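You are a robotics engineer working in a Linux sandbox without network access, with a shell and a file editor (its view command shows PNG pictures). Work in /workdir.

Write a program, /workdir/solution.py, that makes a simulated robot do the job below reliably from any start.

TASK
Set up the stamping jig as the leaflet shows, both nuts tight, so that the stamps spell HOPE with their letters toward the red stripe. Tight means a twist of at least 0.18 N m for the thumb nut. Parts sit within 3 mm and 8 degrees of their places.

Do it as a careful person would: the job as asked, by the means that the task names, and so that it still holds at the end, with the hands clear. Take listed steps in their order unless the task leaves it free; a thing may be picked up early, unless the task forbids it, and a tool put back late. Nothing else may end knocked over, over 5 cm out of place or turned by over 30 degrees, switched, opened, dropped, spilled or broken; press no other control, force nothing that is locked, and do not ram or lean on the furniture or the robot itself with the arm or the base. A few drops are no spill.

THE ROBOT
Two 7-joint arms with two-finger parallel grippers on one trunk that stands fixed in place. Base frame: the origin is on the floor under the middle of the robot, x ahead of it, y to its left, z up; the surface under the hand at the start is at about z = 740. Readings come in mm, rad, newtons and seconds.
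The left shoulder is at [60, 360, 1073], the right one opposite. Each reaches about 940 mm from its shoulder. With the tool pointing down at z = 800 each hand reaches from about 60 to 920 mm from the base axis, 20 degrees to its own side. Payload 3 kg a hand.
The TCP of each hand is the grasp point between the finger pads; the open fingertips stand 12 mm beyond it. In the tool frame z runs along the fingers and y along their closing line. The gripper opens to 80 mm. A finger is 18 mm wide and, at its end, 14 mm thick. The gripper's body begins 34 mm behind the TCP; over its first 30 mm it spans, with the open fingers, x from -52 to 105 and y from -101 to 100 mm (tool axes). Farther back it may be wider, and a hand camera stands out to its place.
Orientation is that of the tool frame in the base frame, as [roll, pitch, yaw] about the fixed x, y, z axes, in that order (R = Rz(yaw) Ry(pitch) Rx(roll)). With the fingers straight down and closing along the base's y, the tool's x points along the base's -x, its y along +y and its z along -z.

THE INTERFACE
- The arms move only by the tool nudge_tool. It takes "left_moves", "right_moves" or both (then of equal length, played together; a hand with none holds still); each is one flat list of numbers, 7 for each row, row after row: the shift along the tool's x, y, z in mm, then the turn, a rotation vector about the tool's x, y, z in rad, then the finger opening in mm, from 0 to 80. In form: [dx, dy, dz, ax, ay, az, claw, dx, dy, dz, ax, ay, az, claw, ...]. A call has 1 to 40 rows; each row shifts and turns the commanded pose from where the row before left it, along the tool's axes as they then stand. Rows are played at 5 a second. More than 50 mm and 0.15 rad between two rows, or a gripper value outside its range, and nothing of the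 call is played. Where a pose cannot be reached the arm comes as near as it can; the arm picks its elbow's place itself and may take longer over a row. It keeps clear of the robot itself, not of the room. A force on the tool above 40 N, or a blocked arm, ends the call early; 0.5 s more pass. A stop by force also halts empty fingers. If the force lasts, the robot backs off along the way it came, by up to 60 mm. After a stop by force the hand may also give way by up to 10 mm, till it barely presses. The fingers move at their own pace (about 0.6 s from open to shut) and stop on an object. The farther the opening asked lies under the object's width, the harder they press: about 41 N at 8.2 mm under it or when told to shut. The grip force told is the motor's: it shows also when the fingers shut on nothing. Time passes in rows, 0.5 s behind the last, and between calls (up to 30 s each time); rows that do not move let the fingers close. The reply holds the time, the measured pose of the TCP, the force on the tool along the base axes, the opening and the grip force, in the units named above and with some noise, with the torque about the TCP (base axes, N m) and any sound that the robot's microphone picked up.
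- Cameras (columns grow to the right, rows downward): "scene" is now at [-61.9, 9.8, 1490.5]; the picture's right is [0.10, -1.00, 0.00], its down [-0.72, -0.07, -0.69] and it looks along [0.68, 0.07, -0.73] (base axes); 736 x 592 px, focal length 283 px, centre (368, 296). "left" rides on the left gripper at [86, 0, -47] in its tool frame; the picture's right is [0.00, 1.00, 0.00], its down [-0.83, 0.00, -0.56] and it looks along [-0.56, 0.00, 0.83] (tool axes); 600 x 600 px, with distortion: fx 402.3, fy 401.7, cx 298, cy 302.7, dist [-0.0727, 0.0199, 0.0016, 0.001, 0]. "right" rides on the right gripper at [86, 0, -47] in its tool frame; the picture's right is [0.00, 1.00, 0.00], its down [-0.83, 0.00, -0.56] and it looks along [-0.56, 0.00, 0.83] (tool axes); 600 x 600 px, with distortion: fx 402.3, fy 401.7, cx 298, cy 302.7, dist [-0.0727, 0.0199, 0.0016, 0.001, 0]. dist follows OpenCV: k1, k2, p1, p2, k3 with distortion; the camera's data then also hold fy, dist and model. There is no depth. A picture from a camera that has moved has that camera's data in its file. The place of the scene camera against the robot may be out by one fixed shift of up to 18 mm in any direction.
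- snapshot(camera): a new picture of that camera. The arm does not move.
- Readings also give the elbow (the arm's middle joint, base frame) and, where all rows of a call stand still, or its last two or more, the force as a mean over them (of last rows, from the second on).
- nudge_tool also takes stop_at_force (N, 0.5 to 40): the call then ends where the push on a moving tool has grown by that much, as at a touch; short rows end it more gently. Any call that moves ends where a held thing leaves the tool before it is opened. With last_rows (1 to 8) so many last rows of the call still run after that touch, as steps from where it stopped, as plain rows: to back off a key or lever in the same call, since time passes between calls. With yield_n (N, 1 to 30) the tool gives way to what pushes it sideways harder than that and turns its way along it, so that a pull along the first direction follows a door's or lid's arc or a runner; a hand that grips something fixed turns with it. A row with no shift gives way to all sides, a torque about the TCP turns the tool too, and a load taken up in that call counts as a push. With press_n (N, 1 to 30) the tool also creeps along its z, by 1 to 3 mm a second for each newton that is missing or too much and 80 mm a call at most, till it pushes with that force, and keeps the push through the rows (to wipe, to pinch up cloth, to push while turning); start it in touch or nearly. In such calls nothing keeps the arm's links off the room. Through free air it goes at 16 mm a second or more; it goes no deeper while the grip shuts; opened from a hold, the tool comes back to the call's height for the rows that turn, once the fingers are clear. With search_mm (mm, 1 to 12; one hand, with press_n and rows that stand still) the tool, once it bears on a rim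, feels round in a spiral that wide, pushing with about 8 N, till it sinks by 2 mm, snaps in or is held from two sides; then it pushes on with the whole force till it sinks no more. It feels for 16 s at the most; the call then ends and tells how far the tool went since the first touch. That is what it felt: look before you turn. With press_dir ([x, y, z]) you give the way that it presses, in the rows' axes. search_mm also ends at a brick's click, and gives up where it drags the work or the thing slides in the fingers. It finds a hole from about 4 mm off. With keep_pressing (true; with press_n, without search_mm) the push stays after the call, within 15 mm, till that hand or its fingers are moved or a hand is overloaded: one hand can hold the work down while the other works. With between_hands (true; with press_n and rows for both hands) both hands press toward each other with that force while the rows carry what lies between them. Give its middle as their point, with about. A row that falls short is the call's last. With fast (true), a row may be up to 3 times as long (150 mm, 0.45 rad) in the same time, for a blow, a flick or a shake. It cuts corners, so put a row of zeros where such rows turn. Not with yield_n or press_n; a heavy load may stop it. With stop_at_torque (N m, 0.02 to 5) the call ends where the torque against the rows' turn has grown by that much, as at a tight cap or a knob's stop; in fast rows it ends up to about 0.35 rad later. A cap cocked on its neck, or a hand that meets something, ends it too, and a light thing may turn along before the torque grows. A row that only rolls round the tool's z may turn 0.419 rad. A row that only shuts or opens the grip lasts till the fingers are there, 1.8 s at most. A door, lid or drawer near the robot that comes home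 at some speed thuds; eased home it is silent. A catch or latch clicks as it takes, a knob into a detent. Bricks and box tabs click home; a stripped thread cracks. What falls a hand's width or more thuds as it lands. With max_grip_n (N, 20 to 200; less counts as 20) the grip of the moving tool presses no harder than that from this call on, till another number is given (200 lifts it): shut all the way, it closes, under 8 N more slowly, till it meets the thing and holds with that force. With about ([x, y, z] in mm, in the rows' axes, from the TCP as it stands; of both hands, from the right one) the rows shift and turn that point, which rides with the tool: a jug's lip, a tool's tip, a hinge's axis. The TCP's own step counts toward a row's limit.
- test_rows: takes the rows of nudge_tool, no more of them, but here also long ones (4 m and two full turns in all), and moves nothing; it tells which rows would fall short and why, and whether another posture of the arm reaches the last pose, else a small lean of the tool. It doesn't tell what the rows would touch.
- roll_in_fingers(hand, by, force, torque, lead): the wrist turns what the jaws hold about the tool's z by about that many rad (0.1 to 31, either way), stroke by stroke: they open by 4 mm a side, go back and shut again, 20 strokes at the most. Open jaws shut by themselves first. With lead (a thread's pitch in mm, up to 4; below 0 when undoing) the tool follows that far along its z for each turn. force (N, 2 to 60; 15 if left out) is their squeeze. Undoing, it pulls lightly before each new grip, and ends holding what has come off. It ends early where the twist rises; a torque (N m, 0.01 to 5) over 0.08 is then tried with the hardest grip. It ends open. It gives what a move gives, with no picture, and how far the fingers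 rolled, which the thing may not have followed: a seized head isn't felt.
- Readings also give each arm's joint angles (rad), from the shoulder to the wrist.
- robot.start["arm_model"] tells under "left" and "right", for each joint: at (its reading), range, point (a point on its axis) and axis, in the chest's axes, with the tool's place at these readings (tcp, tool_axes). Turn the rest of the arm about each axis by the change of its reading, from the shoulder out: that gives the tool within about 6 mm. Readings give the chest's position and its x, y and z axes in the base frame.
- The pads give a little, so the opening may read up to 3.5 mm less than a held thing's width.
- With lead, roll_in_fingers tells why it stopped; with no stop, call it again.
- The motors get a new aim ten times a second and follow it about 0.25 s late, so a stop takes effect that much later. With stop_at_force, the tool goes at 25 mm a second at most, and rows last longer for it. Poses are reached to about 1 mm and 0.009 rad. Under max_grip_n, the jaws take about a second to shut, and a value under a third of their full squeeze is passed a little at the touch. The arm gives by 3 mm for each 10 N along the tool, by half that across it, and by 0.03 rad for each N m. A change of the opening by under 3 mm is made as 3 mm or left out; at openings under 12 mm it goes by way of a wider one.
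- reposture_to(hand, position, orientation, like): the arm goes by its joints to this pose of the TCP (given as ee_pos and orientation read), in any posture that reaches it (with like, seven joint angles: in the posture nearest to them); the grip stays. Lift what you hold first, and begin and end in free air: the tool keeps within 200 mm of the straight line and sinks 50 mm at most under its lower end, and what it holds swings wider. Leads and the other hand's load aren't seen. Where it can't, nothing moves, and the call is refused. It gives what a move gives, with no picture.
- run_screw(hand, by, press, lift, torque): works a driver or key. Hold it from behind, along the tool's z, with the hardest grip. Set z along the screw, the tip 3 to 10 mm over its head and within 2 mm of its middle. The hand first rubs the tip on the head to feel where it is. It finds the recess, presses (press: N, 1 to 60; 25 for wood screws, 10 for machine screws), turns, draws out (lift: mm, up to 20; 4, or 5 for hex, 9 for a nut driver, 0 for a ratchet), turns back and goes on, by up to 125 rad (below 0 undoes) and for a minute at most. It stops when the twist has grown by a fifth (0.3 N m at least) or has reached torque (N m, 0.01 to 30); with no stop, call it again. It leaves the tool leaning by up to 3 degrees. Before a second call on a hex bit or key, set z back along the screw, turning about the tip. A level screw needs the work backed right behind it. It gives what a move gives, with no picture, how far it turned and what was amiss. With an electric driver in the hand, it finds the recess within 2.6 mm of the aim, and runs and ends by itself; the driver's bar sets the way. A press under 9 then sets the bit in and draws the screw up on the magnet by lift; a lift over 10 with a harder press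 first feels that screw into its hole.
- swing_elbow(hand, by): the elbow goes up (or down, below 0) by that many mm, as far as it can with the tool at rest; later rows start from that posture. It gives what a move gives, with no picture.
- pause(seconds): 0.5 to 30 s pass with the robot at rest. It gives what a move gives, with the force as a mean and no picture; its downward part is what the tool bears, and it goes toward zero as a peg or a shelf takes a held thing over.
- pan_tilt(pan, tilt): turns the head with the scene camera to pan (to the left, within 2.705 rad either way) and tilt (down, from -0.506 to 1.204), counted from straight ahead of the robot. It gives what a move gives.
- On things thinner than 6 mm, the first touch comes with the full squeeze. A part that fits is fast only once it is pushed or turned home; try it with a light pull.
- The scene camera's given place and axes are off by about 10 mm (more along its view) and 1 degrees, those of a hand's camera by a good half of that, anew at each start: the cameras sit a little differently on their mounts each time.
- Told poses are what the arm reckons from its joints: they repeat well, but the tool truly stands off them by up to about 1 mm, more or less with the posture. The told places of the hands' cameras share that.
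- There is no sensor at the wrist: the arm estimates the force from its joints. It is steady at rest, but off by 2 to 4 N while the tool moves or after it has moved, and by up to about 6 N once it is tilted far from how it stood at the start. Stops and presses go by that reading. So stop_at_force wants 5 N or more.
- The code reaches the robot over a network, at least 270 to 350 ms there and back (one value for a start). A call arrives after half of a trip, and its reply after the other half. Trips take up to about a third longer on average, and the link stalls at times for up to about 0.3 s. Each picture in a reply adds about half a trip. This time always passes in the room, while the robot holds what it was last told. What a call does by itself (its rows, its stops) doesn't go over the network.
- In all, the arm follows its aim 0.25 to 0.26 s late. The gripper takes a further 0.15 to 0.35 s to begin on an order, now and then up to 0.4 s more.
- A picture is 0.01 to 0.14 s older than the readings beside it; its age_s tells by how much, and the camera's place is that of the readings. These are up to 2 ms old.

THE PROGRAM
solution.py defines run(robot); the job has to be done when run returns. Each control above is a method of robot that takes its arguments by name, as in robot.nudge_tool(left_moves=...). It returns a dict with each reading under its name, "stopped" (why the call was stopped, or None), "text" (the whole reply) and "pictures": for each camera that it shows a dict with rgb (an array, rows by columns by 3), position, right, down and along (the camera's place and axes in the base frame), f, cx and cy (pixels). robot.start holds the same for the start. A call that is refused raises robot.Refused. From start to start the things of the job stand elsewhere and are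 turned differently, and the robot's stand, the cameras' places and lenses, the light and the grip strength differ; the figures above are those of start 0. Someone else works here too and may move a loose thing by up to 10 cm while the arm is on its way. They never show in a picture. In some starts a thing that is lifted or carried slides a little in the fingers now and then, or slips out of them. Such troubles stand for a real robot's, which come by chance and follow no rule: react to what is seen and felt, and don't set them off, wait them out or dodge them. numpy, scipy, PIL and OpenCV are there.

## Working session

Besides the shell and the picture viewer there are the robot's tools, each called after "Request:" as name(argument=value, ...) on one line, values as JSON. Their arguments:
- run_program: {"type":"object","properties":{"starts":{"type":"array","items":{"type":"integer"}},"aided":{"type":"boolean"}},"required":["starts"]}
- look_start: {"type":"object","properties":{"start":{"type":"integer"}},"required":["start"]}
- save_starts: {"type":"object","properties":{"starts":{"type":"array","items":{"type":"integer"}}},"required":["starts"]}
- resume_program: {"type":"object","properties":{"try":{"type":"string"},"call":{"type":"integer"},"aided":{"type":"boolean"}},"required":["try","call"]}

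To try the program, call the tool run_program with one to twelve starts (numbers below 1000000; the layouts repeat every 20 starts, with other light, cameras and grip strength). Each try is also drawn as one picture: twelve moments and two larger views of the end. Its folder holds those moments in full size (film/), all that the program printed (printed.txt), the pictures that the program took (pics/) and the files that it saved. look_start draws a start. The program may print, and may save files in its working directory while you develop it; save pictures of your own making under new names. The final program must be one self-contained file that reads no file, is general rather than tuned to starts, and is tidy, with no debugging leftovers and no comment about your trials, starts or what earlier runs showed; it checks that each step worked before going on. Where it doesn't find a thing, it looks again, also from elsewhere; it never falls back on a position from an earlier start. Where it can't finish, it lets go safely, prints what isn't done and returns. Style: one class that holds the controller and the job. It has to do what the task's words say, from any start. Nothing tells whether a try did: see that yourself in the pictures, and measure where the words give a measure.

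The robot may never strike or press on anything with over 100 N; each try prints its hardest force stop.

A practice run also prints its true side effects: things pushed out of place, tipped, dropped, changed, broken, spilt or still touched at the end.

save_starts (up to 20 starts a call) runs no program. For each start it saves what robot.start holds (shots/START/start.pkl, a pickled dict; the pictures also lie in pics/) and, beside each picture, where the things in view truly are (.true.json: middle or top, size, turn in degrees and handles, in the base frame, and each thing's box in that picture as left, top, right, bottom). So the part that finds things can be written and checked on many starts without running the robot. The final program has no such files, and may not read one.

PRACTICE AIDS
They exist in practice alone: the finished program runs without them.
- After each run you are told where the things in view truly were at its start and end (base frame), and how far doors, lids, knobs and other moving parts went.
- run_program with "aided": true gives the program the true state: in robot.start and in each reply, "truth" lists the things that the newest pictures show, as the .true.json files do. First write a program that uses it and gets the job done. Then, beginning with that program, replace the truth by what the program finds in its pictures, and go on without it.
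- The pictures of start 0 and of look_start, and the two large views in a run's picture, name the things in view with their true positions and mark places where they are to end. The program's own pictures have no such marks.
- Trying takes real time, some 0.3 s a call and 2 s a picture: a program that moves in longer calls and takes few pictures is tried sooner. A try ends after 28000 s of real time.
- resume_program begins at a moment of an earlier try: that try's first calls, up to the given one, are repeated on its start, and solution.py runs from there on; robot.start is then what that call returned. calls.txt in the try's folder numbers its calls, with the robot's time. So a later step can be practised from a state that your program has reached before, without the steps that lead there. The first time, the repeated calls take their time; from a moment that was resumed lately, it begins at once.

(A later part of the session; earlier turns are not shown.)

```bash
cd /workdir && sed -n 1,440p src/p3_job.py
```

```text
# ---------------------------------------------------------------- the robot and the job

WORD = "HOPE"
TABLE_HEIGHT = 740.0
SNUG, TIGHT = 0.3, 0.45  # N m; well over the twist that counts as tight, as the wrist's reading is rough
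HOVER, OPEN = 45.0, 80.0
STILL = [0.0] * 6
RIGHT_FIRST, LEFT_FIRST = ("right", "left"), ("left", "right")
PROBES = [(0, 0), (0, 0), (1, 0), (-1, 0), (0, 1), (0, -1), (2, 0), (-2, 0), (0, 2), (0, -2)]
# The left hand's looks at the board, by breadth of search: x, y, yaw, tilt, distance. The right hand's are mirrored.
SURVEY_LOOKS = [[(50, 180, -QUARTER, 0.3, 280), (20, 190, 0, 0.15, 300)],
                [(-90, 100, 0, 0.3, 280), (0, 320, 0, 0.2, 300), (110, 120, -2.2, 0.2, 240), (100, 200, -0.7, 0.1, 220),
                 (70, 0, -QUARTER, 0.3, 240), (20, -120, -0.6, 0.1, 280)],
                [(-30, 560, 0, 0.3, 300), (-220, 400, 0, 0.4, 300), (-220, 130, 0, 0.4, 300)]]
MOST_STEPS, MOST_SETBACKS_IN_A_ROW = 80, 8


class StampingJob:
    """A step that does not work out raises RuntimeError; the job then looks again and takes it up anew."""

    def __init__(self, robot):
        start = robot.start
        self.robot, self.tool = robot, {}
        self.take(start)
        self.shoulder = {hand: np.add(start["chest position"], start["arm_model"][hand]["point"][0]) for hand in SIDE}
        self.camera = {hand: inverse(self.tool[hand]) @ read_picture(start["pictures"][hand]).eye for hand in SIDE}
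        self.posture = {hand: [float(angle) for angle in start[hand + "_joint angles"]] for hand in SIDE}
        self.opening = dict.fromkeys(SIDE, OPEN)
        self.camera_offset, self.colours, self.parts = {}, {}, []
        self.barred, self.dragged_to = [], []
        self.board = self.jig = self.leaflet = self.held = self.taken_at = None
        self.prepared = self.inspected = False

    # ------------------------------------------------------------ what is known

    def base_of(self, part):
        return self.jig if part.seated else self.board

    def pose_of(self, part):
        return self.tool[part.hand] @ part.grip if part is self.held else self.base_of(part) @ part.pose

    def placed(self, seat):
        return (self.jig if on_jig(seat) else self.board) @ seat

    def solid_of(self, part):
        return solid(self.pose_of(part), KINDS[part.kind].box)

    def seated(self, kind):
        return [part for part in self.parts if part.kind == kind and part.seated]

    def loose(self, kind):
        return sorted((part for part in self.parts if part.kind == kind and not part.seated), key=lambda part: -part.found)

    def forget(self, *parts):
        """What is forgotten will be looked for."""
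        self.parts = [other for other in self.parts if all(other is not part for part in parts)]

    def lose(self, part, why):
        self.forget(part)
        if part is self.held:
            self.held = None
        raise RuntimeError(f"the {part.kind} {why}")

    def obstacles(self, without=None):
        if self.board is None:
            return [solid(shift(650, 0, TABLE_HEIGHT - TABLE_Z), FLOORS[0])]
        feet = [self.board @ shift(160, y, TABLE_Z) for y in (-200, 200)] if self.leaflet is None else [self.leaflet]
        return ([solid(self.board, box) for box in FLOORS + BOARD_FITTINGS] + [solid(self.jig, box) for box in JIG_BODY]
                + [solid(foot @ LEAFLET_SLOPE, LEAFLET) for foot in feet]
                + [self.solid_of(part) for part in self.parts if part is not without and part is not self.held])

    # ------------------------------------------------------------ moving

    def take(self, reading):
        self.reading = reading
        for hand in SIDE:
            axes = Rotation.from_euler("xyz", reading[hand + "_orientation"])
            self.tool[hand] = shift(*reading[hand + "_ee_pos"]) @ turn(*axes.as_rotvec())
        return reading

    def play(self, hand, rows, **options):
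        """Plays rows; tells whether they ran to their end."""
        for first in range(0, len(rows), 40):
            moves = [float(value) for row in rows[first:first + 40] for value in (*row, self.opening[hand])]
            reply = self.take(self.robot.nudge_tool(**{hand + "_moves": moves}, **options))
            if self.held and reply[self.held.hand + "_width"] < 5:
                self.lose(self.held, "slipped out of the fingers")
            if reply["stopped"] or "out of reach" in reply["text"]:
                return False
        return True

    def azimuth(self, hand, tool):
        out = apply(tool, (0, 0, -WRIST)) - self.shoulder[hand]
        return np.arctan2(out[1], out[0])

    def drawn_in(self, hand, tool, by):
        """A pose, shifted level toward the shoulder."""
        return shift(*apply(turn(z=self.azimuth(hand, tool)), (-by, 0, 0))) @ tool

    def wrist_angle(self, hand, tool):
        """About what the last joint reads at a pose, counted from the middle of its range."""
        return wrap(SIDE[hand] * (heading(tool) - self.azimuth(hand, tool)) + WRIST_MIDDLE)

    def spare_reach(self, hand, tool):
        """How far a pose is from the arm's limits, and from where its wrist has just failed to get."""
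        wrist = apply(tool, (0, 0, -WRIST))
        out = (wrist - self.shoulder[hand]) @ tool[:3, :3]
        return min(FOREARM_REACH - np.hypot(out[2], np.hypot(out[0], out[1]) - WRIST_OFFSET),
                   60 * (2.7 - abs(self.wrist_angle(hand, tool))), *[length(wrist - point) - 30 for point in self.barred])

    @staticmethod
    def clearance(tool, opening, obstacles, load=()):
        """The least gap round the fingers and a load; a gap round the hand's body counts for less."""
        body = least_gap(tool, HAND, obstacles)
        return min(least_gap(tool, [*fingers(opening), *load], obstacles), max(body - 5, body / 3.5))

    def track(self, hand, goals, step=45.0):
        """Poses a row apart from the tool through goals, turning the way that the wrist allows."""
        poses = [self.tool[hand]]
        yaw = self.azimuth(hand, poses[0]) + SIDE[hand] * self.reading[hand + "_joint angles"][6]
        yaw += wrap(heading(poses[0]) - yaw)
        for goal in goals:
            start = poses[-1]
            end_yaw = self.azimuth(hand, goal) + SIDE[hand] * (self.wrist_angle(hand, goal) - WRIST_MIDDLE)
            upright = turn(z=-yaw) @ shift(*-place(start)) @ start
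            tipping = twist(inverse(upright) @ turn(z=-end_yaw) @ goal)
            way = place(goal) - place(start)
            count = int(1 + max(length(way) / step, (length(tipping) + abs(end_yaw - yaw)) / 0.148))
            poses += [shift(*place(start) + share * way) @ turn(z=yaw + share * (end_yaw - yaw)) @ upright
                      @ turn(*share * tipping) for share in np.linspace(0, 1, count + 1)[1:]] + [goal]
            yaw = end_yaw
        return poses

    def follow(self, hand, poses, **options):
        steps = [inverse(one) @ other for one, other in zip(poses, poses[1:])]
        return self.play(hand, [[*place(step), *twist(step)] for step in steps], **options)

    def rise(self, hand, by, step=20.0, **options):
        """Moves straight up, or down."""
        heights = np.linspace(0, by, int(abs(by) / step) + 2)
        return self.follow(hand, [shift(z=z) @ self.tool[hand] for z in heights], **options)

    def lower_to(self, hand, z, step=2.0):
        """Feels its way down to a height; tells how far above it the tool was stopped."""
        for _ in range(4):
            before = self.tool[hand][2, 3]
            if self.rise(hand, z - before, step, stop_at_force=6) or before - self.tool[hand][2, 3] < 1.5:
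                break
            if self.tool[hand][2, 3] - z < 3.5:
                break
        return self.tool[hand][2, 3] - z

    def settle(self, hand, goal, within, keys=((0, 0, 0),)):
        """Brings key points, given in the tool's frame, sideways to where a goal puts them."""
        self.follow(hand, self.track(hand, [goal], 15.0))
        for _ in range(8):
            miss = apply(goal, keys) - apply(self.tool[hand], keys)
            error = inverse(self.tool[hand]) @ goal
            if length(miss[:, :2], axis=1).max() < within and length(twist(error)) < 0.012:
                break
            self.play(hand, [[*0.7 * np.clip(place(error), -20, 20), *0.7 * np.clip(twist(error), -0.1, 0.1)], STILL])

    def grip(self, hand, opening):
        self.opening[hand] = min(opening, OPEN)
        self.play(hand, [STILL] * 3)
        return self.reading[hand + "_width"]

    def cross(self, hand, goal, opening=None):
        """Goes to a pose over everything that is in the way."""
        ends, obstacles = (self.tool[hand], goal), self.obstacles()
        load = [solid(self.held.grip, KINDS[self.held.kind].box)] if self.held and self.held.hand == hand else []

        def gap(pose):
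            return self.clearance(pose, self.reading[hand + "_width"], obstacles, load)

        def wanted(pose):
            return min(15, *[least + length(place(pose) - place(end)) / 5 for end, least in zip(ends, at_ends)])

        at_ends, routes = [gap(end) - 1 for end in ends], []
        for up, back in sorted(product((0, 20, 40, 70, 100, 140), (0, 40, 90, 180)), key=sum):
            over = [shift(z=max(ends[0][2, 3], goal[2, 3]) + up - end[2, 3]) @ self.drawn_in(hand, end, back) for end in ends]
            stops = [stop for stop, end in zip(over, ends) if length(place(stop) - place(end)) > 3] + [goal]
            poses = self.track(hand, stops, 15.0)
            if min(self.spare_reach(hand, pose) for pose in poses) > min(3, self.spare_reach(hand, ends[0]) - 1):
                gaps = np.array([gap(pose) for pose in poses])
                if gaps.min() > min(0, *at_ends):
                    routes.append((min(gaps - [wanted(pose) for pose in poses]), stops))
                    if routes[-1][0] >= 0:
                        break
        if not routes:
            raise RuntimeError(f"no free way for the {hand} hand")
        if not self.follow(hand, self.track(hand, max(routes, key=lambda route: route[0])[1])):
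            self.barred.append(apply(goal, (0, 0, -WRIST)))
            raise RuntimeError(f"the {hand} hand was stopped on its way")
        if opening is not None and opening != self.opening[hand]:
            self.grip(hand, opening)

    def windup(self, hand):
        """How far an arm has drifted into a twisted posture, from which it reaches less far and less truly."""
        return np.abs(self.reading[hand + "_joint angles"][0:5:2]).max()

    def park(self, hand):
        parked = self.shoulder[hand] + (340, 150 * SIDE[hand], -40)
        if length(place(self.tool[hand]) - parked) > 30:
            self.cross(hand, shift(*parked) @ hand_axes(0), OPEN)
        if self.windup(hand) > 0.8:
            self.attempt(lambda: self.take(self.robot.reposture_to(
                hand=hand, position=parked.tolist(), orientation=[np.pi, 0.0, np.pi], like=self.posture[hand])))

    def travel(self, hand, goal, opening=None):
        self.park("left" if hand == "right" else "right")
        if self.windup(hand) > 1.6 and not self.held:
            self.park(hand)
        self.cross(hand, goal, opening)

    # ------------------------------------------------------------ looking

    def look(self, hand):
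        view = read_picture(self.robot.snapshot(camera=hand)["pictures"][hand])
        view.tool = self.tool[hand] = view.eye @ inverse(self.camera[hand])
        view.eye = view.eye @ self.camera_offset.get(hand, np.eye(4))
        return covered(view, fingers(self.reading[hand + "_width"], view.tool), 6 if hand in self.camera_offset else 25)

    def look_at(self, hand, target, yaw, tilt, distance):
        """Looks at a point of the board's frame, from as near to the pose asked as reach and obstacles allow."""
        axes, obstacles = turn(z=heading(self.board)) @ hand_axes(yaw, tilt), self.obstacles()
        target = shift(*apply(self.board, target))
        tool = target @ shift(*-apply(axes @ self.camera[hand], (0, 0, distance))) @ axes
        for _ in range(80):
            wrist = self.wrist_angle(hand, tool)
            if abs(wrist) > 2.4:
                tool = target @ turn(z=-0.1 * SIDE[hand] * np.sign(wrist)) @ inverse(target) @ tool
            elif self.spare_reach(hand, tool) < 15:
                tool = self.drawn_in(hand, tool, 5)
            elif self.clearance(tool, OPEN, obstacles) < 20:
                tool = shift(-2, 0, 5) @ tool
            else:
                self.travel(hand, tool, OPEN)
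                return self.look(hand)
        raise RuntimeError(f"no place to look from with the {hand} hand")

    def screened(self, view, subject=None):
        """A copy of a view in which the parts hide what lies behind them: the board, or else a given part."""
        def beyond(points):
            local, outline = apply(inverse(self.pose_of(subject)), points), edges_of(subject)[:, 0]
            return np.hstack([local < outline.min(0) + 1, local > outline.max(0) - 1]).all(0)

        def behind(part):
            return (beyond(apply(self.pose_of(part), corners(KINDS[part.kind].box))) & ~beyond([place(view.eye)])).any()

        return covered(view, [self.solid_of(part) for part in self.parts
                              if subject is None or part is not subject and not behind(part)], 4)

    def masked(self, views, kinds):
        """Copies of views without the leaflet, which has pictures of all the things, and without some kinds of parts."""
        sheet = [] if self.leaflet is None else [solid(self.leaflet @ LEAFLET_SLOPE, [*LEAFLET[:2], (-1, 0)])]
        return [covered(view, sheet + [self.solid_of(part) for part in self.parts if part.kind in kinds], 3) for view in views]

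    def find_board(self):
        """Finds the board roughly, with the head's camera or else from above with the hands'."""
        def views():
            yield read_picture(self.robot.start["pictures"]["scene"])
            for pan in (0.0, 0.4, -0.4):
                for hand in SIDE:
                    self.park(hand)
                self.take(self.robot.pan_tilt(pan=pan, tilt=0.8))
                yield read_picture(self.robot.snapshot(camera="scene")["pictures"]["scene"])
            for hand in SIDE:
                self.travel(hand, shift(520, 120 * SIDE[hand], TABLE_HEIGHT + 320) @ hand_axes(0, 0.15), OPEN)
                yield self.look(hand)

        for view in views():
            self.board = self.jig = guess_painted(view, BOARD_PAINT, shift(650, 0, TABLE_HEIGHT - TABLE_Z), (280, 380, 0.7), 7000)
            if self.board is not None:
                nearer = self.look_at("right", (-20, 0, 15), 0, 0, 260)
                self.board = self.jig = guess_painted(nearer, BOARD_PAINT, self.board, (120, 120, 0.3), 2000)
            if self.board is not None:
                return
        raise RuntimeError("the jig is not in sight")

    def calibrate(self, hand):
        """Learns how a hand's camera sits on its mount, from several views of the bare jig."""
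        views = [self.look_at(hand, (-20, 0, 15), SIDE[hand] * yaw, tilt, distance) for yaw, tilt, distance in [
            (0, 0, 260), (0.8, -0.2, 180), (0, 0.3, 160), (-0.8, -0.35, 190), (-2.2, -0.1, 190), (-1.57, 0.25, 170)]]
        board = guess_painted(views[0], BOARD_PAINT, self.board, (120, 120, 0.3), 2000)
        offset, board, found = hand_eye(views, self.board if board is None else board)
        self.board = self.jig = board if found > 0.3 else None
        if found < 0.6:
            raise RuntimeError(f"the {hand} camera's pictures of the jig do not agree")
        self.camera_offset[hand] = offset

    def follow_jig(self, view):
        """Measures the jig anew, if enough of it is in view, since it stands loose on the board."""
        def guesses():
            last = shift(z=self.board[2, 3] - self.jig[2, 3]) @ self.jig
            yield last
            yield aligned(marks, view, last, (6, 6, 0.05))
            yield guess_painted(view, JIG_PAINT, last, (110, 110, 0.3), 2000, 0.3)

        top = (self.seated("guide") or self.seated("plate") or [None])[0]
        marks = [STRIPE, ANVIL if top is None else carried(top.pose, edges_of(top))]
        marks = np.vstack(marks if self.seated("guide") else [*marks, LABEL])
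        view, best = self.screened(view, top), 0.0
        if in_view(view, apply(self.jig, marks[:, 0])).mean() < 0.15:
            return
        for guess in guesses():
            if guess is not None:
                pose, found = refine(marks, [view], guess, (2, 2, 0.5, 1e-5, 1e-5, 0.02), (10, 6, 4, 3, 2, 2))
                if found > best + 0.15:
                    jig, best = pose, found
            if best > 0.75:
                break
        if best < 0.45:
            raise RuntimeError("the jig is not seen well enough")
        self.jig = jig

    def survey(self, hand, breadth=0):
        """Pictures of a hand's half of the board and, with more breadth, of the table round it."""
        side, views = SIDE[hand], [self.look_at(hand, (30, 0, 0), 0, 0.15, 300)]
        self.attempt(lambda: self.follow_jig(views[0]))
        return views + [self.look_at(hand, (x, side * y, 0), side * yaw, tilt, distance)
                        for looks in SURVEY_LOOKS[:breadth + 1] for x, y, yaw, tilt, distance in looks]

    def look_round(self, point):
        """Close pictures, from three sides, of a point of the board's frame."""
        hand = "right" if point[1] < 100 else "left"
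        return [self.look_at(hand, point, SIDE[hand] * yaw, 0.3, 190) for yaw in (0.7, -0.4, -1.5)]

    def note(self, kind, views, guesses, spread, reaches=(6, 4, 3, 2, 2)):
        """Notes a loose part where the best of some guesses fits, and returns it; else None."""
        fits = [refine(edges_of(new_part(kind, guess)), views, guess, spread, reaches) for guess in guesses]
        pose, found = max(fits, key=lambda fitted: fitted[1])
        pose = inverse(self.board) @ pose
        middle = apply(pose, np.mean(KINDS[kind].box, 1))
        if found > 0.65 and middle[2] < 100 and all(depth_outside(box, middle) > -2 for box in FLOORS + BOARD_FITTINGS):
            self.parts.append(new_part(kind, levelled(kind, pose), found))
            return self.parts[-1]

    def known(self, view, point, kinds):
        """Whether the line of sight to a point meets the top of a known part of some kinds."""
        return any(depth_outside(KINDS[part.kind].box, apply(inverse(pose), at_height(view, point, pose[2, 3]))) < 3
                   for part in self.parts if part.kind in kinds for pose in [self.pose_of(part)])

    def find_bars(self, views, holes):
        """Finds the plate and the guide by their pairs of round holes."""
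        kinds = [kind for kind in ("guide", "plate") if not self.seated(kind)]
        for view, spots in zip(views, holes):
            for (one, _), (other, _) in combinations(spots, 2):
                if 105 < length(one - other) < 170 and not self.known(view, one, kinds) and not self.known(view, other, kinds):
                    near = showing(views, (one + other) / 2)
                    for kind in kinds:
                        pose = guess_bar(kind, view, near, one, other)
                        if pose is not None and self.note(kind, near, [pose], (3, 3, 3, 0.05, 0.1, 0.05)):
                            break
        if kinds and not self.loose(kinds[-1]):
            self.note(kinds[-1], showing(views, place(self.jig)), [self.jig @ SEATS[kinds[-1]]], (2, 2, 1, 0.01, 0.01, 0.02))
        self.forget(*self.loose("plate")[1:], *self.loose("guide")[1:])

    def find_nuts(self, views, holes):
        """Finds the nuts by their holes, or by their colour if they stand on their rim."""
        kinds, fitting = ["nut"] + ["plate", "guide"] * (not self.seated("guide")), ((2, 2, 3, 0.2, 0.2, 1e-3), (3, 2, 2))
        for (view, spots), height in product(zip(views, holes), (14, 50)):
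            for hole, colour in spots:
                hole = at_height(view, hole, self.board[2, 3] + height)
                if (warmth(colour) > 0.3 and colour[1] > 0.55 * colour[0] and not self.known(view, hole, kinds)
                        and (height < 20 or length(hole - place(self.jig)) < 120)):
                    self.note("nut", showing(views, hole), guess_nuts(view, showing(views, hole), hole), *fitting)
        for _ in range(self.lacking("nut")):
            rest = self.masked(views, kinds)
            any(self.note("nut", showing(rest, spot), guess_toppled_nuts(showing(rest, spot), spot), *fitting)
                for spot in coloured_spots(rest, self.board, BRASS)[:3])
        self.forget(*self.loose("nut")[len(STUDS) - len(self.seated("nut")):])

    def find_loose(self, views):
        """Finds the plate, the guide and the nuts that are not yet on the jig."""
        self.forget(*self.loose("plate"), *self.loose("guide"), *self.loose("nut"))
        views = [covered(view, [solid(self.board, RACK_HOLES)], 3) for view in self.masked(views, ["stamp"])]
        holes = [dark_holes(view, self.board @ shift(z=14)) for view in views]
        self.find_bars(views, holes)
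        self.find_nuts(views, holes)

    def search(self, views):
        """Finds the loose parts; a nut that does not lie flat on the board is looked at from nearer."""
        self.find_loose(views)
        odd = [place(nut.pose) for nut in self.loose("nut") if nut.pose[2, 2] < 0.999 or abs(nut.pose[2, 3] - 14) > 2]
        if odd:
            self.find_loose([view for point in odd for view in self.look_round(point)] + views)

    def lacking(self, kind):
        return (len(STUDS) if kind == "nut" else 1) - len(self.seated(kind) + self.loose(kind))

    def need(self, kind):
        """The loose parts of a kind; looks for those that are not known."""
        for breadth in range(len(SURVEY_LOOKS)):
            if self.lacking(kind) and (breadth == 0 or not self.loose(kind)):
                self.search([view for hand in SIDE for view in self.survey(hand, breadth)])
        if not self.loose(kind):
            raise RuntimeError(f"no {kind} is in sight")
        return self.loose(kind)

    def read_stamps(self):
        """Finds the stamps in the rack, reads their letters and notes their colours."""
        self.parts = stamps = [new_part("stamp", seat) for seat in RACK_SEATS]
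        for yaw, distance in [(0, 170), (0.3, 150), (-0.3, 190)]:
            view = self.look_at("right", (65, np.mean(RACK_SLOTS), 55), yaw, -0.25, distance)
            letters = [self.measure(stamp, view) and read_letter(view, self.pose_of(stamp), WORD) for stamp in stamps]
            if set(letters) == set(WORD):
                for stamp, letter in zip(stamps, letters):
                    stamp.letter, self.colours[letter] = letter, head_colour(view, self.pose_of(stamp))
                return
        raise RuntimeError("the stamps in the rack cannot be read")

    def find_label(self, stamp):
        """Looks round an upright stamp and makes the face with the label its front; forgets it if it is not there."""
        head = apply(inverse(self.board) @ self.pose_of(stamp), (0, 0, -14))
        views = [self.look_at("right", head, yaw, -0.15, 170) for yaw in (-0.7, 0.7)]
        if not all(self.measure(stamp, view) for view in views):
            self.forget(stamp)
            return False
        stamp.pose = stamp.pose @ label_turn(views, self.pose_of(stamp), stamp.letter)
        return True

    def find_standing_stamp(self, letter, spot):
        """Looks whether a stamp stands in the slot or socket under a spot of its colour."""
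        for seat in RACK_SEATS + SOCKET_SEATS:
            if length(apply(self.placed(seat), (0, 0, -14)) - spot) < 13:
                stamp = new_part("stamp", inverse(self.board) @ self.placed(seat), letter=letter)
                self.parts.append(stamp)
                if self.find_label(stamp):
                    if seat is SOCKET_SEATS[WORD.index(letter)] and abs(heading(stamp.pose)) < 0.5:
                        stamp.pose, stamp.seated = seat, True
                    return True

    def find_fallen_stamp(self, letter, spot):
        """Looks whether a stamp lies near a spot of its colour, or has come to stand there on its tip."""
        views = self.masked(self.look_round(apply(inverse(self.board), spot)), ["stamp", "nut"])
        for head in coloured_spots(views, self.board, self.colours[letter])[:2]:
            stamp = self.note("stamp", views, guess_stamps(views, head, self.colours[letter]), (2, 2, 2, 0.04, 0.04, 0.15))
```

```bash
cd /workdir && sed -n 441,880p src/p3_job.py
```

```text
            if stamp:
                stamp.letter = letter
                return lean(stamp.pose) > 0.5 or self.find_label(stamp)

    def find_stamp(self, letter):
        """Finds a stamp that has left its place, by the colour of its head."""
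        for breadth, hands in enumerate([["right"], RIGHT_FIRST]):
            views = self.masked([view for hand in hands for view in self.survey(hand, breadth)], ["stamp", "nut"])
            for spot in coloured_spots(views, self.board, self.colours[letter])[:3]:
                if self.find_standing_stamp(letter, spot) or self.find_fallen_stamp(letter, spot):
                    return
        raise RuntimeError(f"the stamp {letter} is not in sight")

    def measure(self, part, view):
        """Measures a part anew near where it was; tells whether it may be taken to be there."""
        middle, view = shift(*place(self.pose_of(part))), self.screened(view, part)
        edges = carried(inverse(middle) @ self.pose_of(part), edges_of(part))
        if in_view(view, apply(middle, edges[:, 0])).mean() < 0.3:
            return True
        level = lean(part.pose) < 0.01
        reach, spin = (2, 0.02) if part.kind == "stamp" and level else (6, 1e-3 if part.kind == "nut" else 0.06)
        start, tip = aligned(edges, view, middle, (reach, reach, spin)), 0.01 if level else 0.03
        moved, part.found = refine(edges, [view], start, (2, 2, 0.3, tip, tip, spin), (4, 3, 2, 2))
        if part.found > KINDS[part.kind].sure:
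            part.pose = levelled(part.kind, inverse(self.base_of(part)) @ moved @ inverse(middle) @ self.pose_of(part))
        return part.found > KINDS[part.kind].sure

    def confirm(self, part, view):
        """Checks that a part is in the seat that it was given; returns its pose as measured."""
        seat = part.pose
        if not self.measure(part, view) or length(place(part.pose) - place(seat)) > 5:
            self.lose(part, "has not stayed in its seat")
        measured, part.pose = self.pose_of(part), seat
        return measured

    def check_grip(self, view):
        """Measures how the held part sits in the fingers; it may have slid along them or turned between them."""
        part = self.held
        edges = CLOSE_EDGES.get(part.kind, KINDS[part.kind].edges)
        view = SimpleNamespace(**{**vars(view), "open": view.frame}) if part.kind == "nut" else self.screened(view, part)

        def slid(x, z, pitch, roll):
            return shift(x, 0, z + PAD) @ turn(roll, pitch) @ shift(z=-PAD) @ part.grip

        def fitted(start, spread, reaches, doubt):
            values, found = fit(edges, [view], lambda values: [inverse(view.eye) @ nudged(view.tool, values) @ start],
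                                np.array(spread), reaches)
            grip = nudged(np.eye(4), values) @ start
            return found - doubt * (1 + length(place(grip) - place(part.grip)) / 15), found, grip

        choices = [fitted(part.grip, (1.5, 0.4, 0.02, 0.003, 0.001, 0.003), (6, 4, 3, 2), 0)]
        searches = [(reach, pitch, 0.01) for pitch in (0.001, 0.3) for reach in (5, 15)] + [(4, 0.3, 0.55)] * (part.kind == "nut")
        for reach, pitch, roll in searches:
            if max(choice[0] for choice in choices) < 0.75:
                moved, _ = climb(lambda trials: edge_merit(edges, [view], [view.tool @ slid(*trial) for trial in trials], 3),
                                 (reach, reach, pitch, roll), 1200)
                choices.append(fitted(slid(*moved), (3, 0.6, 3, roll / 4, pitch / 6, 0.003), (10, 6, 4, 3, 2), 0.09 + pitch / 4))
        _, part.found, part.grip = max(choices, key=lambda choice: choice[0])
        if part.found < 0.3:
            raise RuntimeError(f"the {part.kind} is not seen well in the fingers")

    # ------------------------------------------------------------ handling

    def plan_grasp(self, part, hand, way, seat):
        """The best grasp of one way, as the tool's pose in the part's frame; its merit is above 0 if it can be done.

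        With a seat, the grasp must also serve for setting the part there.
        """
        obstacles, sizes = self.obstacles(part), np.ptp(KINDS[part.kind].box, axis=1)
        ends = [self.pose_of(part)] + ([] if seat is None else [self.placed(seat)])
        ranges = dict({name: way[name] for name in GRASP_COSTS if name in way}, play=(6, 14, 14))

        def plan(trial):
            chosen = {name: np.interp(share, (-1, 0, 1), span) for share, (name, span) in zip(trial, ranges.items())}
            cost = sum(GRASP_COSTS[name] * abs(value - ranges[name][1]) for name, value in chosen.items())
            yaw, tilt, roll, spin, along, height, aside, play = (chosen.get(name, 0.0) for name in GRASP_COSTS)
            axes = hand_axes(way.get("facing", -SIDE[hand]) * QUARTER + yaw, tilt, roll) @ turn(z=spin)
            grasp, width = shift(0, along, height) @ axes @ shift(aside, 0, -PAD), sizes[abs(axes[:3, 1]).argmax()]
            opening = min(width + play, OPEN)
            spare = min(self.spare_reach(hand, shift(z=z) @ end @ grasp) for end in ends for z in (0, HOVER))
            gap = self.clearance(ends[0] @ grasp, opening, obstacles) if spare > 0 else spare - 20
            if gap > 0:
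                gap = min(gap, *[self.clearance(shift(z=z) @ ends[0] @ grasp, opening, obstacles) for z in (20, HOVER)],
                          *[self.clearance(end @ grasp, width + 10, obstacles) for end in ends[1:]])
            margin = min(gap - 0.5, (spare - 5) / 5, 1.5)
            return SimpleNamespace(hand=hand, seat=seat, grasp=grasp, width=width, opening=opening,
                                   merit=5 * margin + (4 - min(cost, 8) / 2) * (margin > 0))

        best = plan(np.zeros(len(ranges)))
        if best.merit < 11:
            trials, rounds = (1500, 8) if "yaw" in way else (400, 5) if "spin" in way else (120, 3)
            best = plan(climb(lambda tried: np.array([plan(t).merit for t in tried]), np.ones(len(ranges)), trials, rounds)[0])
        return best

    def choose_grasp(self, part, hands, ways, seats=(None,)):
        """The first grasp that can be done with ease, else the best that can be done at all, else None."""
        plans = []
        for hand, way, seat in product(hands, ways, seats):
            plans.append(self.plan_grasp(part, hand, way, seat))
            if plans[-1].merit > 9:
                break
        return max((plan for plan in plans if plan.merit > 0), key=lambda plan: plan.merit, default=None)

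    def pick(self, part, plan):
        """Looks at a part from over it, takes it and lifts it."""
        hand, before = plan.hand, self.pose_of(part)
        self.travel(hand, shift(z=HOVER) @ before @ plan.grasp, plan.opening)
        if not self.measure(part, self.look(hand)):
            self.lose(part, "is not where it was")
        pose, obstacles = self.pose_of(part), self.obstacles(part)
        tool = pose @ plan.grasp
        if length(place(pose) - place(before)) > 3 and self.clearance(tool, plan.opening, obstacles) < 0.3:
            raise RuntimeError(f"the {part.kind} has shifted")
        self.settle(hand, shift(z=20) @ tool, 0.7)
        # A plate that lies flat can only be pinched with the fingertips on its support.
        deeper = 6 * (part.kind == "plate" and least_gap(shift(z=-3) @ tool, fingers(plan.opening), obstacles) < 0)
        if self.lower_to(hand, tool[2, 3] - deeper, 2.0 if deeper else 4.0) > 3 + deeper:
            self.rise(hand, HOVER)
            self.lose(part, "lies otherwise than it seemed")
        if abs(self.grip(hand, 0.0) + 0.5 - plan.width) > 3.5:
            self.grip(hand, plan.opening)
            self.rise(hand, HOVER)
            self.lose(part, "was missed by the fingers")
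        self.held, self.taken_at = part, self.tool[hand]
        part.hand, part.grip = hand, squared(part.kind, inverse(self.taken_at) @ pose)
        if not self.rise(hand, 25, 5.0, stop_at_force=15):
            self.release()
            self.lose(part, "does not come free")
        self.rise(hand, HOVER - 25)
        self.check_grip(self.look(hand))

    def insert(self, seat, proof=lambda: True):
        """Carries the held part over a seat and lowers it home, still holding it."""
        part, hand, kind = self.held, self.held.hand, KINDS[self.held.kind]

        def goal(z, probe=(0, 0)):
            tool = self.placed(seat) @ inverse(part.grip)
            return shift(*apply(turn(z=heading(tool)), (*np.multiply(probe, kind.probe), z))) @ tool

        self.travel(hand, goal(kind.way_in + 12))
        for probe in PROBES:
            view = self.look(hand)
            self.check_grip(view)
            if on_jig(seat):
                self.follow_jig(view)
            if (part.kind == "nut" and lean(part.grip) > 0.3
                    or self.clearance(goal(0), self.reading[hand + "_width"], self.obstacles()) < -2):
                raise RuntimeError(f"the {part.kind} has slid too far in the fingers")
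            self.settle(hand, goal(kind.way_in + 4, probe), 0.3, apply(part.grip, kind.keys))
            self.lower_to(hand, goal(-2.5)[2, 3])
            if part.kind != "stamp":
                self.check_grip(self.look(hand))
            high = (apply(self.pose_of(part), kind.keys) - apply(self.placed(seat), kind.keys))[:, 2]
            if abs(high).max() < kind.slack and proof():
                return
            self.rise(hand, max(5, kind.way_in + 10 - high.min()), 4.0)
        raise RuntimeError(f"the {part.kind} does not go in")

    def release(self, seat=None):
        part = self.held
        part.pose = inverse(self.board) @ self.pose_of(part) if seat is None else seat
        self.held, part.seated = None, seat is not None and on_jig(seat)
        self.grip(part.hand, self.reading[part.hand + "_width"] + 10)
        self.rise(part.hand, HOVER)

    def put_back(self):
        """Sets the held part down where it was taken from, or failing that straight down."""
        part = self.held
        if self.attempt(lambda: self.travel(part.hand, shift(z=30) @ self.taken_at)):
            self.settle(part.hand, shift(z=25) @ self.taken_at, 0.5)
        if self.held:
            self.lower_to(part.hand, self.board[2, 3] + TABLE_Z)
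            self.release()
            self.forget(part)

    def move(self, part, hands, ways, seats):
        """Takes a part and sets it in one of some seats; tells whether there was a grasp that allows it."""
        plan = self.choose_grasp(part, hands, ways, seats)
        if plan:
            self.pick(part, plan)
            self.insert(plan.seat)
            self.release(plan.seat)
        return plan is not None

    def move_aside(self, part, ways, suits):
        """Takes a part that lies awkwardly and lays it, as level as may be, on a free spot that suits the next step.

        Tells whether there was a grasp for that.
        """
        plan = self.choose_grasp(part, RIGHT_FIRST, ways)
        if plan is None:
            return False
        self.pick(part, plan)
        hand, box, obstacles = plan.hand, KINDS[part.kind].box, self.obstacles()
        outline = apply(part.grip, edges_of(part)[:, 0] if part.kind == "nut" else corners(box))
        up = apply(turn(y=np.pi), part.grip[:3, 1 if part.kind == "stamp" else 2])
        axis, swing = np.cross(up, (0, 0, 1)), np.arctan2(length(up[:2]), up[2])

        def laying(x, y, yaw, angle):
            axes = turn(z=yaw) @ turn(*angle * axis / (length(axis) + 1e-9)) @ turn(y=np.pi)
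            points = apply(axes, outline)
            return self.board @ shift(x, y) @ shift(*-points.mean(0)[:2], -points[:, 2].min()) @ axes

        def effort(choice):
            return (length(place(laying(*choice)) - place(self.tool[hand])) / 100 - 60 * choice[3]
                    + abs(wrap(choice[2] - heading(self.tool[hand]))))

        spots = product((-50, -20, 15), (-230, -190, -150, -120, 115, 190), np.arange(-3, 3.3, 0.4))
        angles = {min(swing, angle) for angle in np.arange(0.1, 0.9, 0.04)}
        for *spot, angle in sorted([(*spot, angle) for spot in spots for angle in angles], key=effort):
            tool, rest = laying(*spot, angle), laying(*spot, swing) @ part.grip
            if (self.spare_reach(hand, tool) > 12 and self.clearance(shift(z=1.5) @ tool, plan.width + 12, obstacles) > 1
                    and least_gap(rest, [solid(np.eye(4), box)], obstacles[len(FLOORS):]) > 17
                    and suits(new_part(part.kind, levelled(part.kind, inverse(self.board) @ rest)))):
                self.travel(hand, shift(z=25) @ tool)
                self.lower_to(hand, tool[2, 3] - 15)
                self.release()
                self.forget(part)
                return True
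        raise RuntimeError(f"no free spot for the {part.kind}")

    def plan_drag(self, part):
        """A hand, the pose of its shut fingertips on a part, and a free way from there to more room; or None."""
        (middle, half), obstacles = self.solid_of(part), self.obstacles(part)
        along, shares = middle[:3, half.argmax()], np.linspace(0, 1, 6)
        top = shift(*place(middle) + (0, 0, min(half / (abs(middle[2, :3]) + 1e-6))))
        overs = [top @ hand_axes(np.arctan2(along[1], along[0]) + side) @ shift(z=-12) for side in (0, np.pi)]

        def ease(way):
            tried = sum(length(place(middle) + way - goal) < 20 for goal in self.dragged_to)
            return min(5, max(self.clearance(shift(*way) @ over, 45, obstacles) for over in overs)) - length(way) / 20 - 5 * tried

        def free(hand, tool, ways):
            return all(self.spare_reach(hand, pose) > 8 and self.clearance(pose, 0, obstacles) > 1
                       for pose in [shift(*way) @ tool for way in ways])

        # Tilted fingertips touch with their lower edge.
        angles, across = np.arange(16) * np.pi / 8, np.cross(along, (0, 0, 1))
        tools = [shift(*off * (half.max() - 13) * along + side * across) @ top @ hand_axes(yaw, tilt) @ shift(9 * np.sign(tilt), 0, -12)
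                 for off, side, tilt, yaw in product((0, 0.5, -0.5), (0, 3.5, -3.5), (0, 0.1, -0.1, 0.3, -0.3, 0.6), angles)]
        touches = [(hand, tool) for tool, hand in product(tools, RIGHT_FIRST) if free(hand, tool, [(0, 0, 0), (0, 0, HOVER)])]
        for way in sorted((apply(turn(z=angle), (far, 0, 0)) for angle in angles for far in (25, 45, 70)), key=ease, reverse=True):
            gaps = [least_gap(shift(*share * way[:2], 3), [(middle, half)], obstacles) for share in shares]
            if min(gaps) > min(gaps[0], 1.5) - 0.5:
                for hand, tool in touches:
                    if free(hand, tool, np.outer(shares[1:], way)):
                        return hand, tool, way

    def drag(self, part):
        """Drags a part that no grasp can reach to where there is more room; tells whether there was a way for that."""
        plan = None if part.kind == "stamp" and lean(part.pose) < 0.5 else self.plan_drag(part)
        if plan:
            hand, tool, way = plan
            self.dragged_to.append(place(self.solid_of(part)[0]) + way)
            self.travel(hand, shift(z=HOVER) @ tool, 0.0)
            self.settle(hand, shift(z=15) @ tool, 1.0)
            self.lower_to(hand, tool[2, 3] - 6)
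            self.rise(hand, -2)
            self.follow(hand, self.track(hand, [shift(*way) @ self.tool[hand]], 4.0), stop_at_force=20)
            self.rise(hand, HOVER)
            self.forget(part)
        return plan is not None

    # ------------------------------------------------------------ the job

    def prepare(self):
        if self.board is None:
            self.find_board()
        views = []
        for hand in RIGHT_FIRST:
            if hand not in self.camera_offset:
                self.calibrate(hand)
            if not self.colours:
                self.read_stamps()
            views += self.survey(hand)
        self.leaflet = guess_leaflet([self.screened(view) for view in views], self.board)
        self.search(views)
        self.prepared = True

    def work_on(self, parts, *steps):
        """Takes the first step that can be done with one of some parts; the last resort is to drag one."""
        if not any(step(part) for step in (*steps, self.drag) for part in parts):
            self.forget(*parts)
            raise RuntimeError(f"the {parts[0].kind} cannot be reached")

    def mount(self, part, hands, seats):
        """Sets a plate, guide or stamp in its seat and checks it there; tells whether there was a grasp for that."""
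        if not self.move(part, hands, from_above(part.kind), seats):
            return False
        view = self.look(part.hand)
        self.attempt(lambda: self.follow_jig(view))
        self.confirm(part, view)
        return True

    def mount_bar(self, kind):
        ways, seats = from_above(kind), [SEATS[kind], SEATS[kind] @ turn(z=np.pi)]
        self.work_on(self.need(kind), lambda bar: self.mount(bar, LEFT_FIRST, seats),
                     lambda bar: self.move_aside(bar, ways, lambda laid: self.choose_grasp(laid, LEFT_FIRST, ways, seats)))

    def plan_nut(self, nut):
        """A grasp with which a nut can be screwed onto a stud that has room round it for the fingers, or None."""
        others = [place(self.pose_of(part)) for part in self.parts if part.kind == "nut" and part is not nut and part is not self.held]
        free = [seat for seat in NUT_SEATS if all(length(place(self.placed(seat)) - other) > 70 for other in others)]
        for hand in RIGHT_FIRST if free and nut.pose[2, 2] > 0.999 else ():
            seat = max(free, key=lambda seat: SIDE[hand] * seat[1, 3])
            if self.spare_reach(hand, self.placed(seat) @ hand_axes(0)) > 12:
                plan = self.choose_grasp(nut, [hand], [NUT_UPRIGHT])
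                if plan:
                    plan.seat = seat
                    return plan

    def mount_nut(self):
        self.work_on(self.need("nut"), self.start_nut,
                     lambda nut: self.move_aside(nut, [NUT_ANYHOW if nut.pose[2, 2] > 0.5 else NUT_TOPPLED], self.plan_nut))

    def start_nut(self, nut):
        """Sets a nut on a stud and turns it until the thread holds it; tells whether there was a grasp for that."""
        def thread_holds():
            self.play(plan.hand, [[0, 0, 0, 0, 0, 0.2]] * 12, press_n=4, about=[float(nut.grip[0, 3]), 0.0, 0.0])
            before = self.tool[plan.hand][2, 3]
            return not self.rise(plan.hand, 6, 1.0, stop_at_force=6) and self.tool[plan.hand][2, 3] - before < 2.5

        plan = self.plan_nut(nut)
        if plan:
            self.pick(nut, plan)
            self.insert(plan.seat @ turn(z=-SIDE[plan.hand] * QUARTER - heading(inverse(nut.grip))), thread_holds)
            self.release(plan.seat)
        return plan is not None

    def tighten(self, nut):
        """Runs a started nut down its stud and tightens it."""
        hand, y, rolled = nut.hand, nut.pose[1, 3], 0.0

        def around(z):
            return self.jig @ shift(z=z) @ nut.pose @ hand_axes(-SIDE[hand] * QUARTER)

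        def roll(by, torque):
            self.grip(hand, 44.0)
            self.follow_jig(self.look(hand))
            self.settle(hand, around(1.5), 0.6)
            reply = self.take(self.robot.roll_in_fingers(hand=hand, by=by, force=60, torque=torque, lead=PITCH))
            nut.pose = shift(0, y, max(NUT_HOME_Z, nut.pose[2, 3] - PITCH * reply["fingers rolled"] / (2 * np.pi)))
            return reply

        self.travel(hand, around(HOVER), 44.0)
        for _ in range(6):
            reply = roll(31, SNUG)
            rolled += reply["fingers rolled"]
            # A weak grip slips on the tight nut before the wrist feels the twist.
            if reply["stopped"] and nut.pose[2, 3] < NUT_HOME_Z + 1.5 or rolled > 55:
                break
        roll(4, TIGHT)
        self.grip(hand, 44.0)
        self.rise(hand, HOVER)
        self.settle(hand, around(HOVER), 3.0)
        view = self.look(hand)
        self.follow_jig(view)
        pose, found = refine(edges_of(nut), [self.screened(view, nut)], self.pose_of(nut), (0.3, 0.3, 4, 1e-3, 1e-3, 1e-3),
                             (12, 8, 5, 3, 2, 2))
        if found > KINDS["nut"].sure:
            nut.pose = shift(0, y, (inverse(self.jig) @ pose)[2, 3])
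        elif not reply["stopped"]:
            self.lose(nut, "is not on its stud")
        if nut.pose[2, 3] > NUT_HOME_Z + 2.5:
            raise RuntimeError("the nut is not yet down on the guide")
        nut.pose, nut.tight = shift(0, y, NUT_HOME_Z), True

    def mount_stamp(self):
        """Brings a stamp a step nearer to its socket."""
        known = [part.letter for part in self.parts]
        for letter in WORD:
            if letter not in known:
                return self.find_stamp(letter)
        stamps = sorted(self.loose("stamp"), key=lambda stamp: (lean(stamp.pose) < 0.5, WORD.index(stamp.letter)))
        self.work_on(stamps, lambda stamp: self.set_stamp(stamp) if lean(stamp.pose) < 0.5 else self.stand_stamp_up(stamp))

    def free_slots(self, stamp):
        others = [place(other.pose) for other in self.loose("stamp") if other is not stamp]
        return [seat for seat in RACK_SEATS[::-1] if all(length(place(seat) - other) > 15 for other in others)]

    def set_stamp(self, stamp):
        """Sets an upright stamp in its socket, or else turns it in the rack; tells whether either could be done."""
        turned = [seat @ turn(z=angle) for angle in (0, QUARTER, -QUARTER) for seat in self.free_slots(stamp)
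                  if abs(angle) < abs(heading(stamp.pose)) - 0.6]
        return (self.mount(stamp, RIGHT_FIRST, [SOCKET_SEATS[WORD.index(stamp.letter)]])
                or self.move(stamp, ["right"], from_above("stamp", (1, -1, 0, 2)), turned))

    def stand_stamp_up(self, stamp):
        """Stands a fallen stamp in the rack, or else lays it where that is easier; tells whether either could be done."""
        seats = [seat @ turn(z=QUARTER) for seat in self.free_slots(stamp)]
        if not self.move(stamp, ["right"], [STAMP_ASLANT], seats):
            return self.move_aside(stamp, STAMP_LYING, lambda laid: self.choose_grasp(laid, ["right"], [STAMP_ASLANT], seats[:1]))
        if not self.find_label(stamp):
            raise RuntimeError("the stamp has not stayed in the rack")
        return True

    def inspect(self):
        """Checks from the side of the red stripe that the stamps stand in their sockets and spell the word."""
        view = self.look_at("right", apply(inverse(self.board) @ self.jig, (0, 0, 80)), 0, -0.2, 190)
        self.follow_jig(view)
        for stamp in self.seated("stamp"):
            if read_letter(view, self.confirm(stamp, view), WORD) != stamp.letter:
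                self.lose(stamp, "does not show its letter")
        self.inspected = True

    def left_to_do(self):
        """What is not done yet, in the leaflet's order, each with its next step."""
        slack = [nut for nut in self.seated("nut") if not nut.tight]
        tasks = [(not self.prepared, "find the things", self.prepare),
                 (not self.seated("plate"), "lay the plate over the studs", lambda: self.mount_bar("plate")),
                 (not self.seated("guide"), "set the guide on the plate", lambda: self.mount_bar("guide")),
                 (slack, "tighten a nut", lambda: self.tighten(slack[0])),
                 (len(self.seated("nut")) < len(STUDS), "screw on a nut", self.mount_nut),
                 (len(self.seated("stamp")) < len(WORD), "set the stamps", self.mount_stamp),
                 (not self.inspected, "check the word", self.inspect)]
        return [(name, step) for due, name, step in tasks if due]

    def attempt(self, step):
        """Does a step; tells whether it worked."""
        try:
            step()
        except (RuntimeError, ValueError, self.robot.Refused) as why:
            print(why)
            return False
        return True

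    def run(self):
        setbacks = 0
        for _ in range(MOST_STEPS):
            if not self.left_to_do() or setbacks >= MOST_SETBACKS_IN_A_ROW:
                break
            setbacks += 1
            if self.attempt(self.left_to_do()[0][1]):
                setbacks, self.barred = 0, []
            if self.held:
                self.attempt(self.put_back)
        for hand in SIDE:
            self.attempt(lambda: self.park(hand))
        names = [name for name, _ in self.left_to_do()]
        print("Not done: " + ", ".join(names) if names else f"The jig is set up and spells {WORD}.")
```

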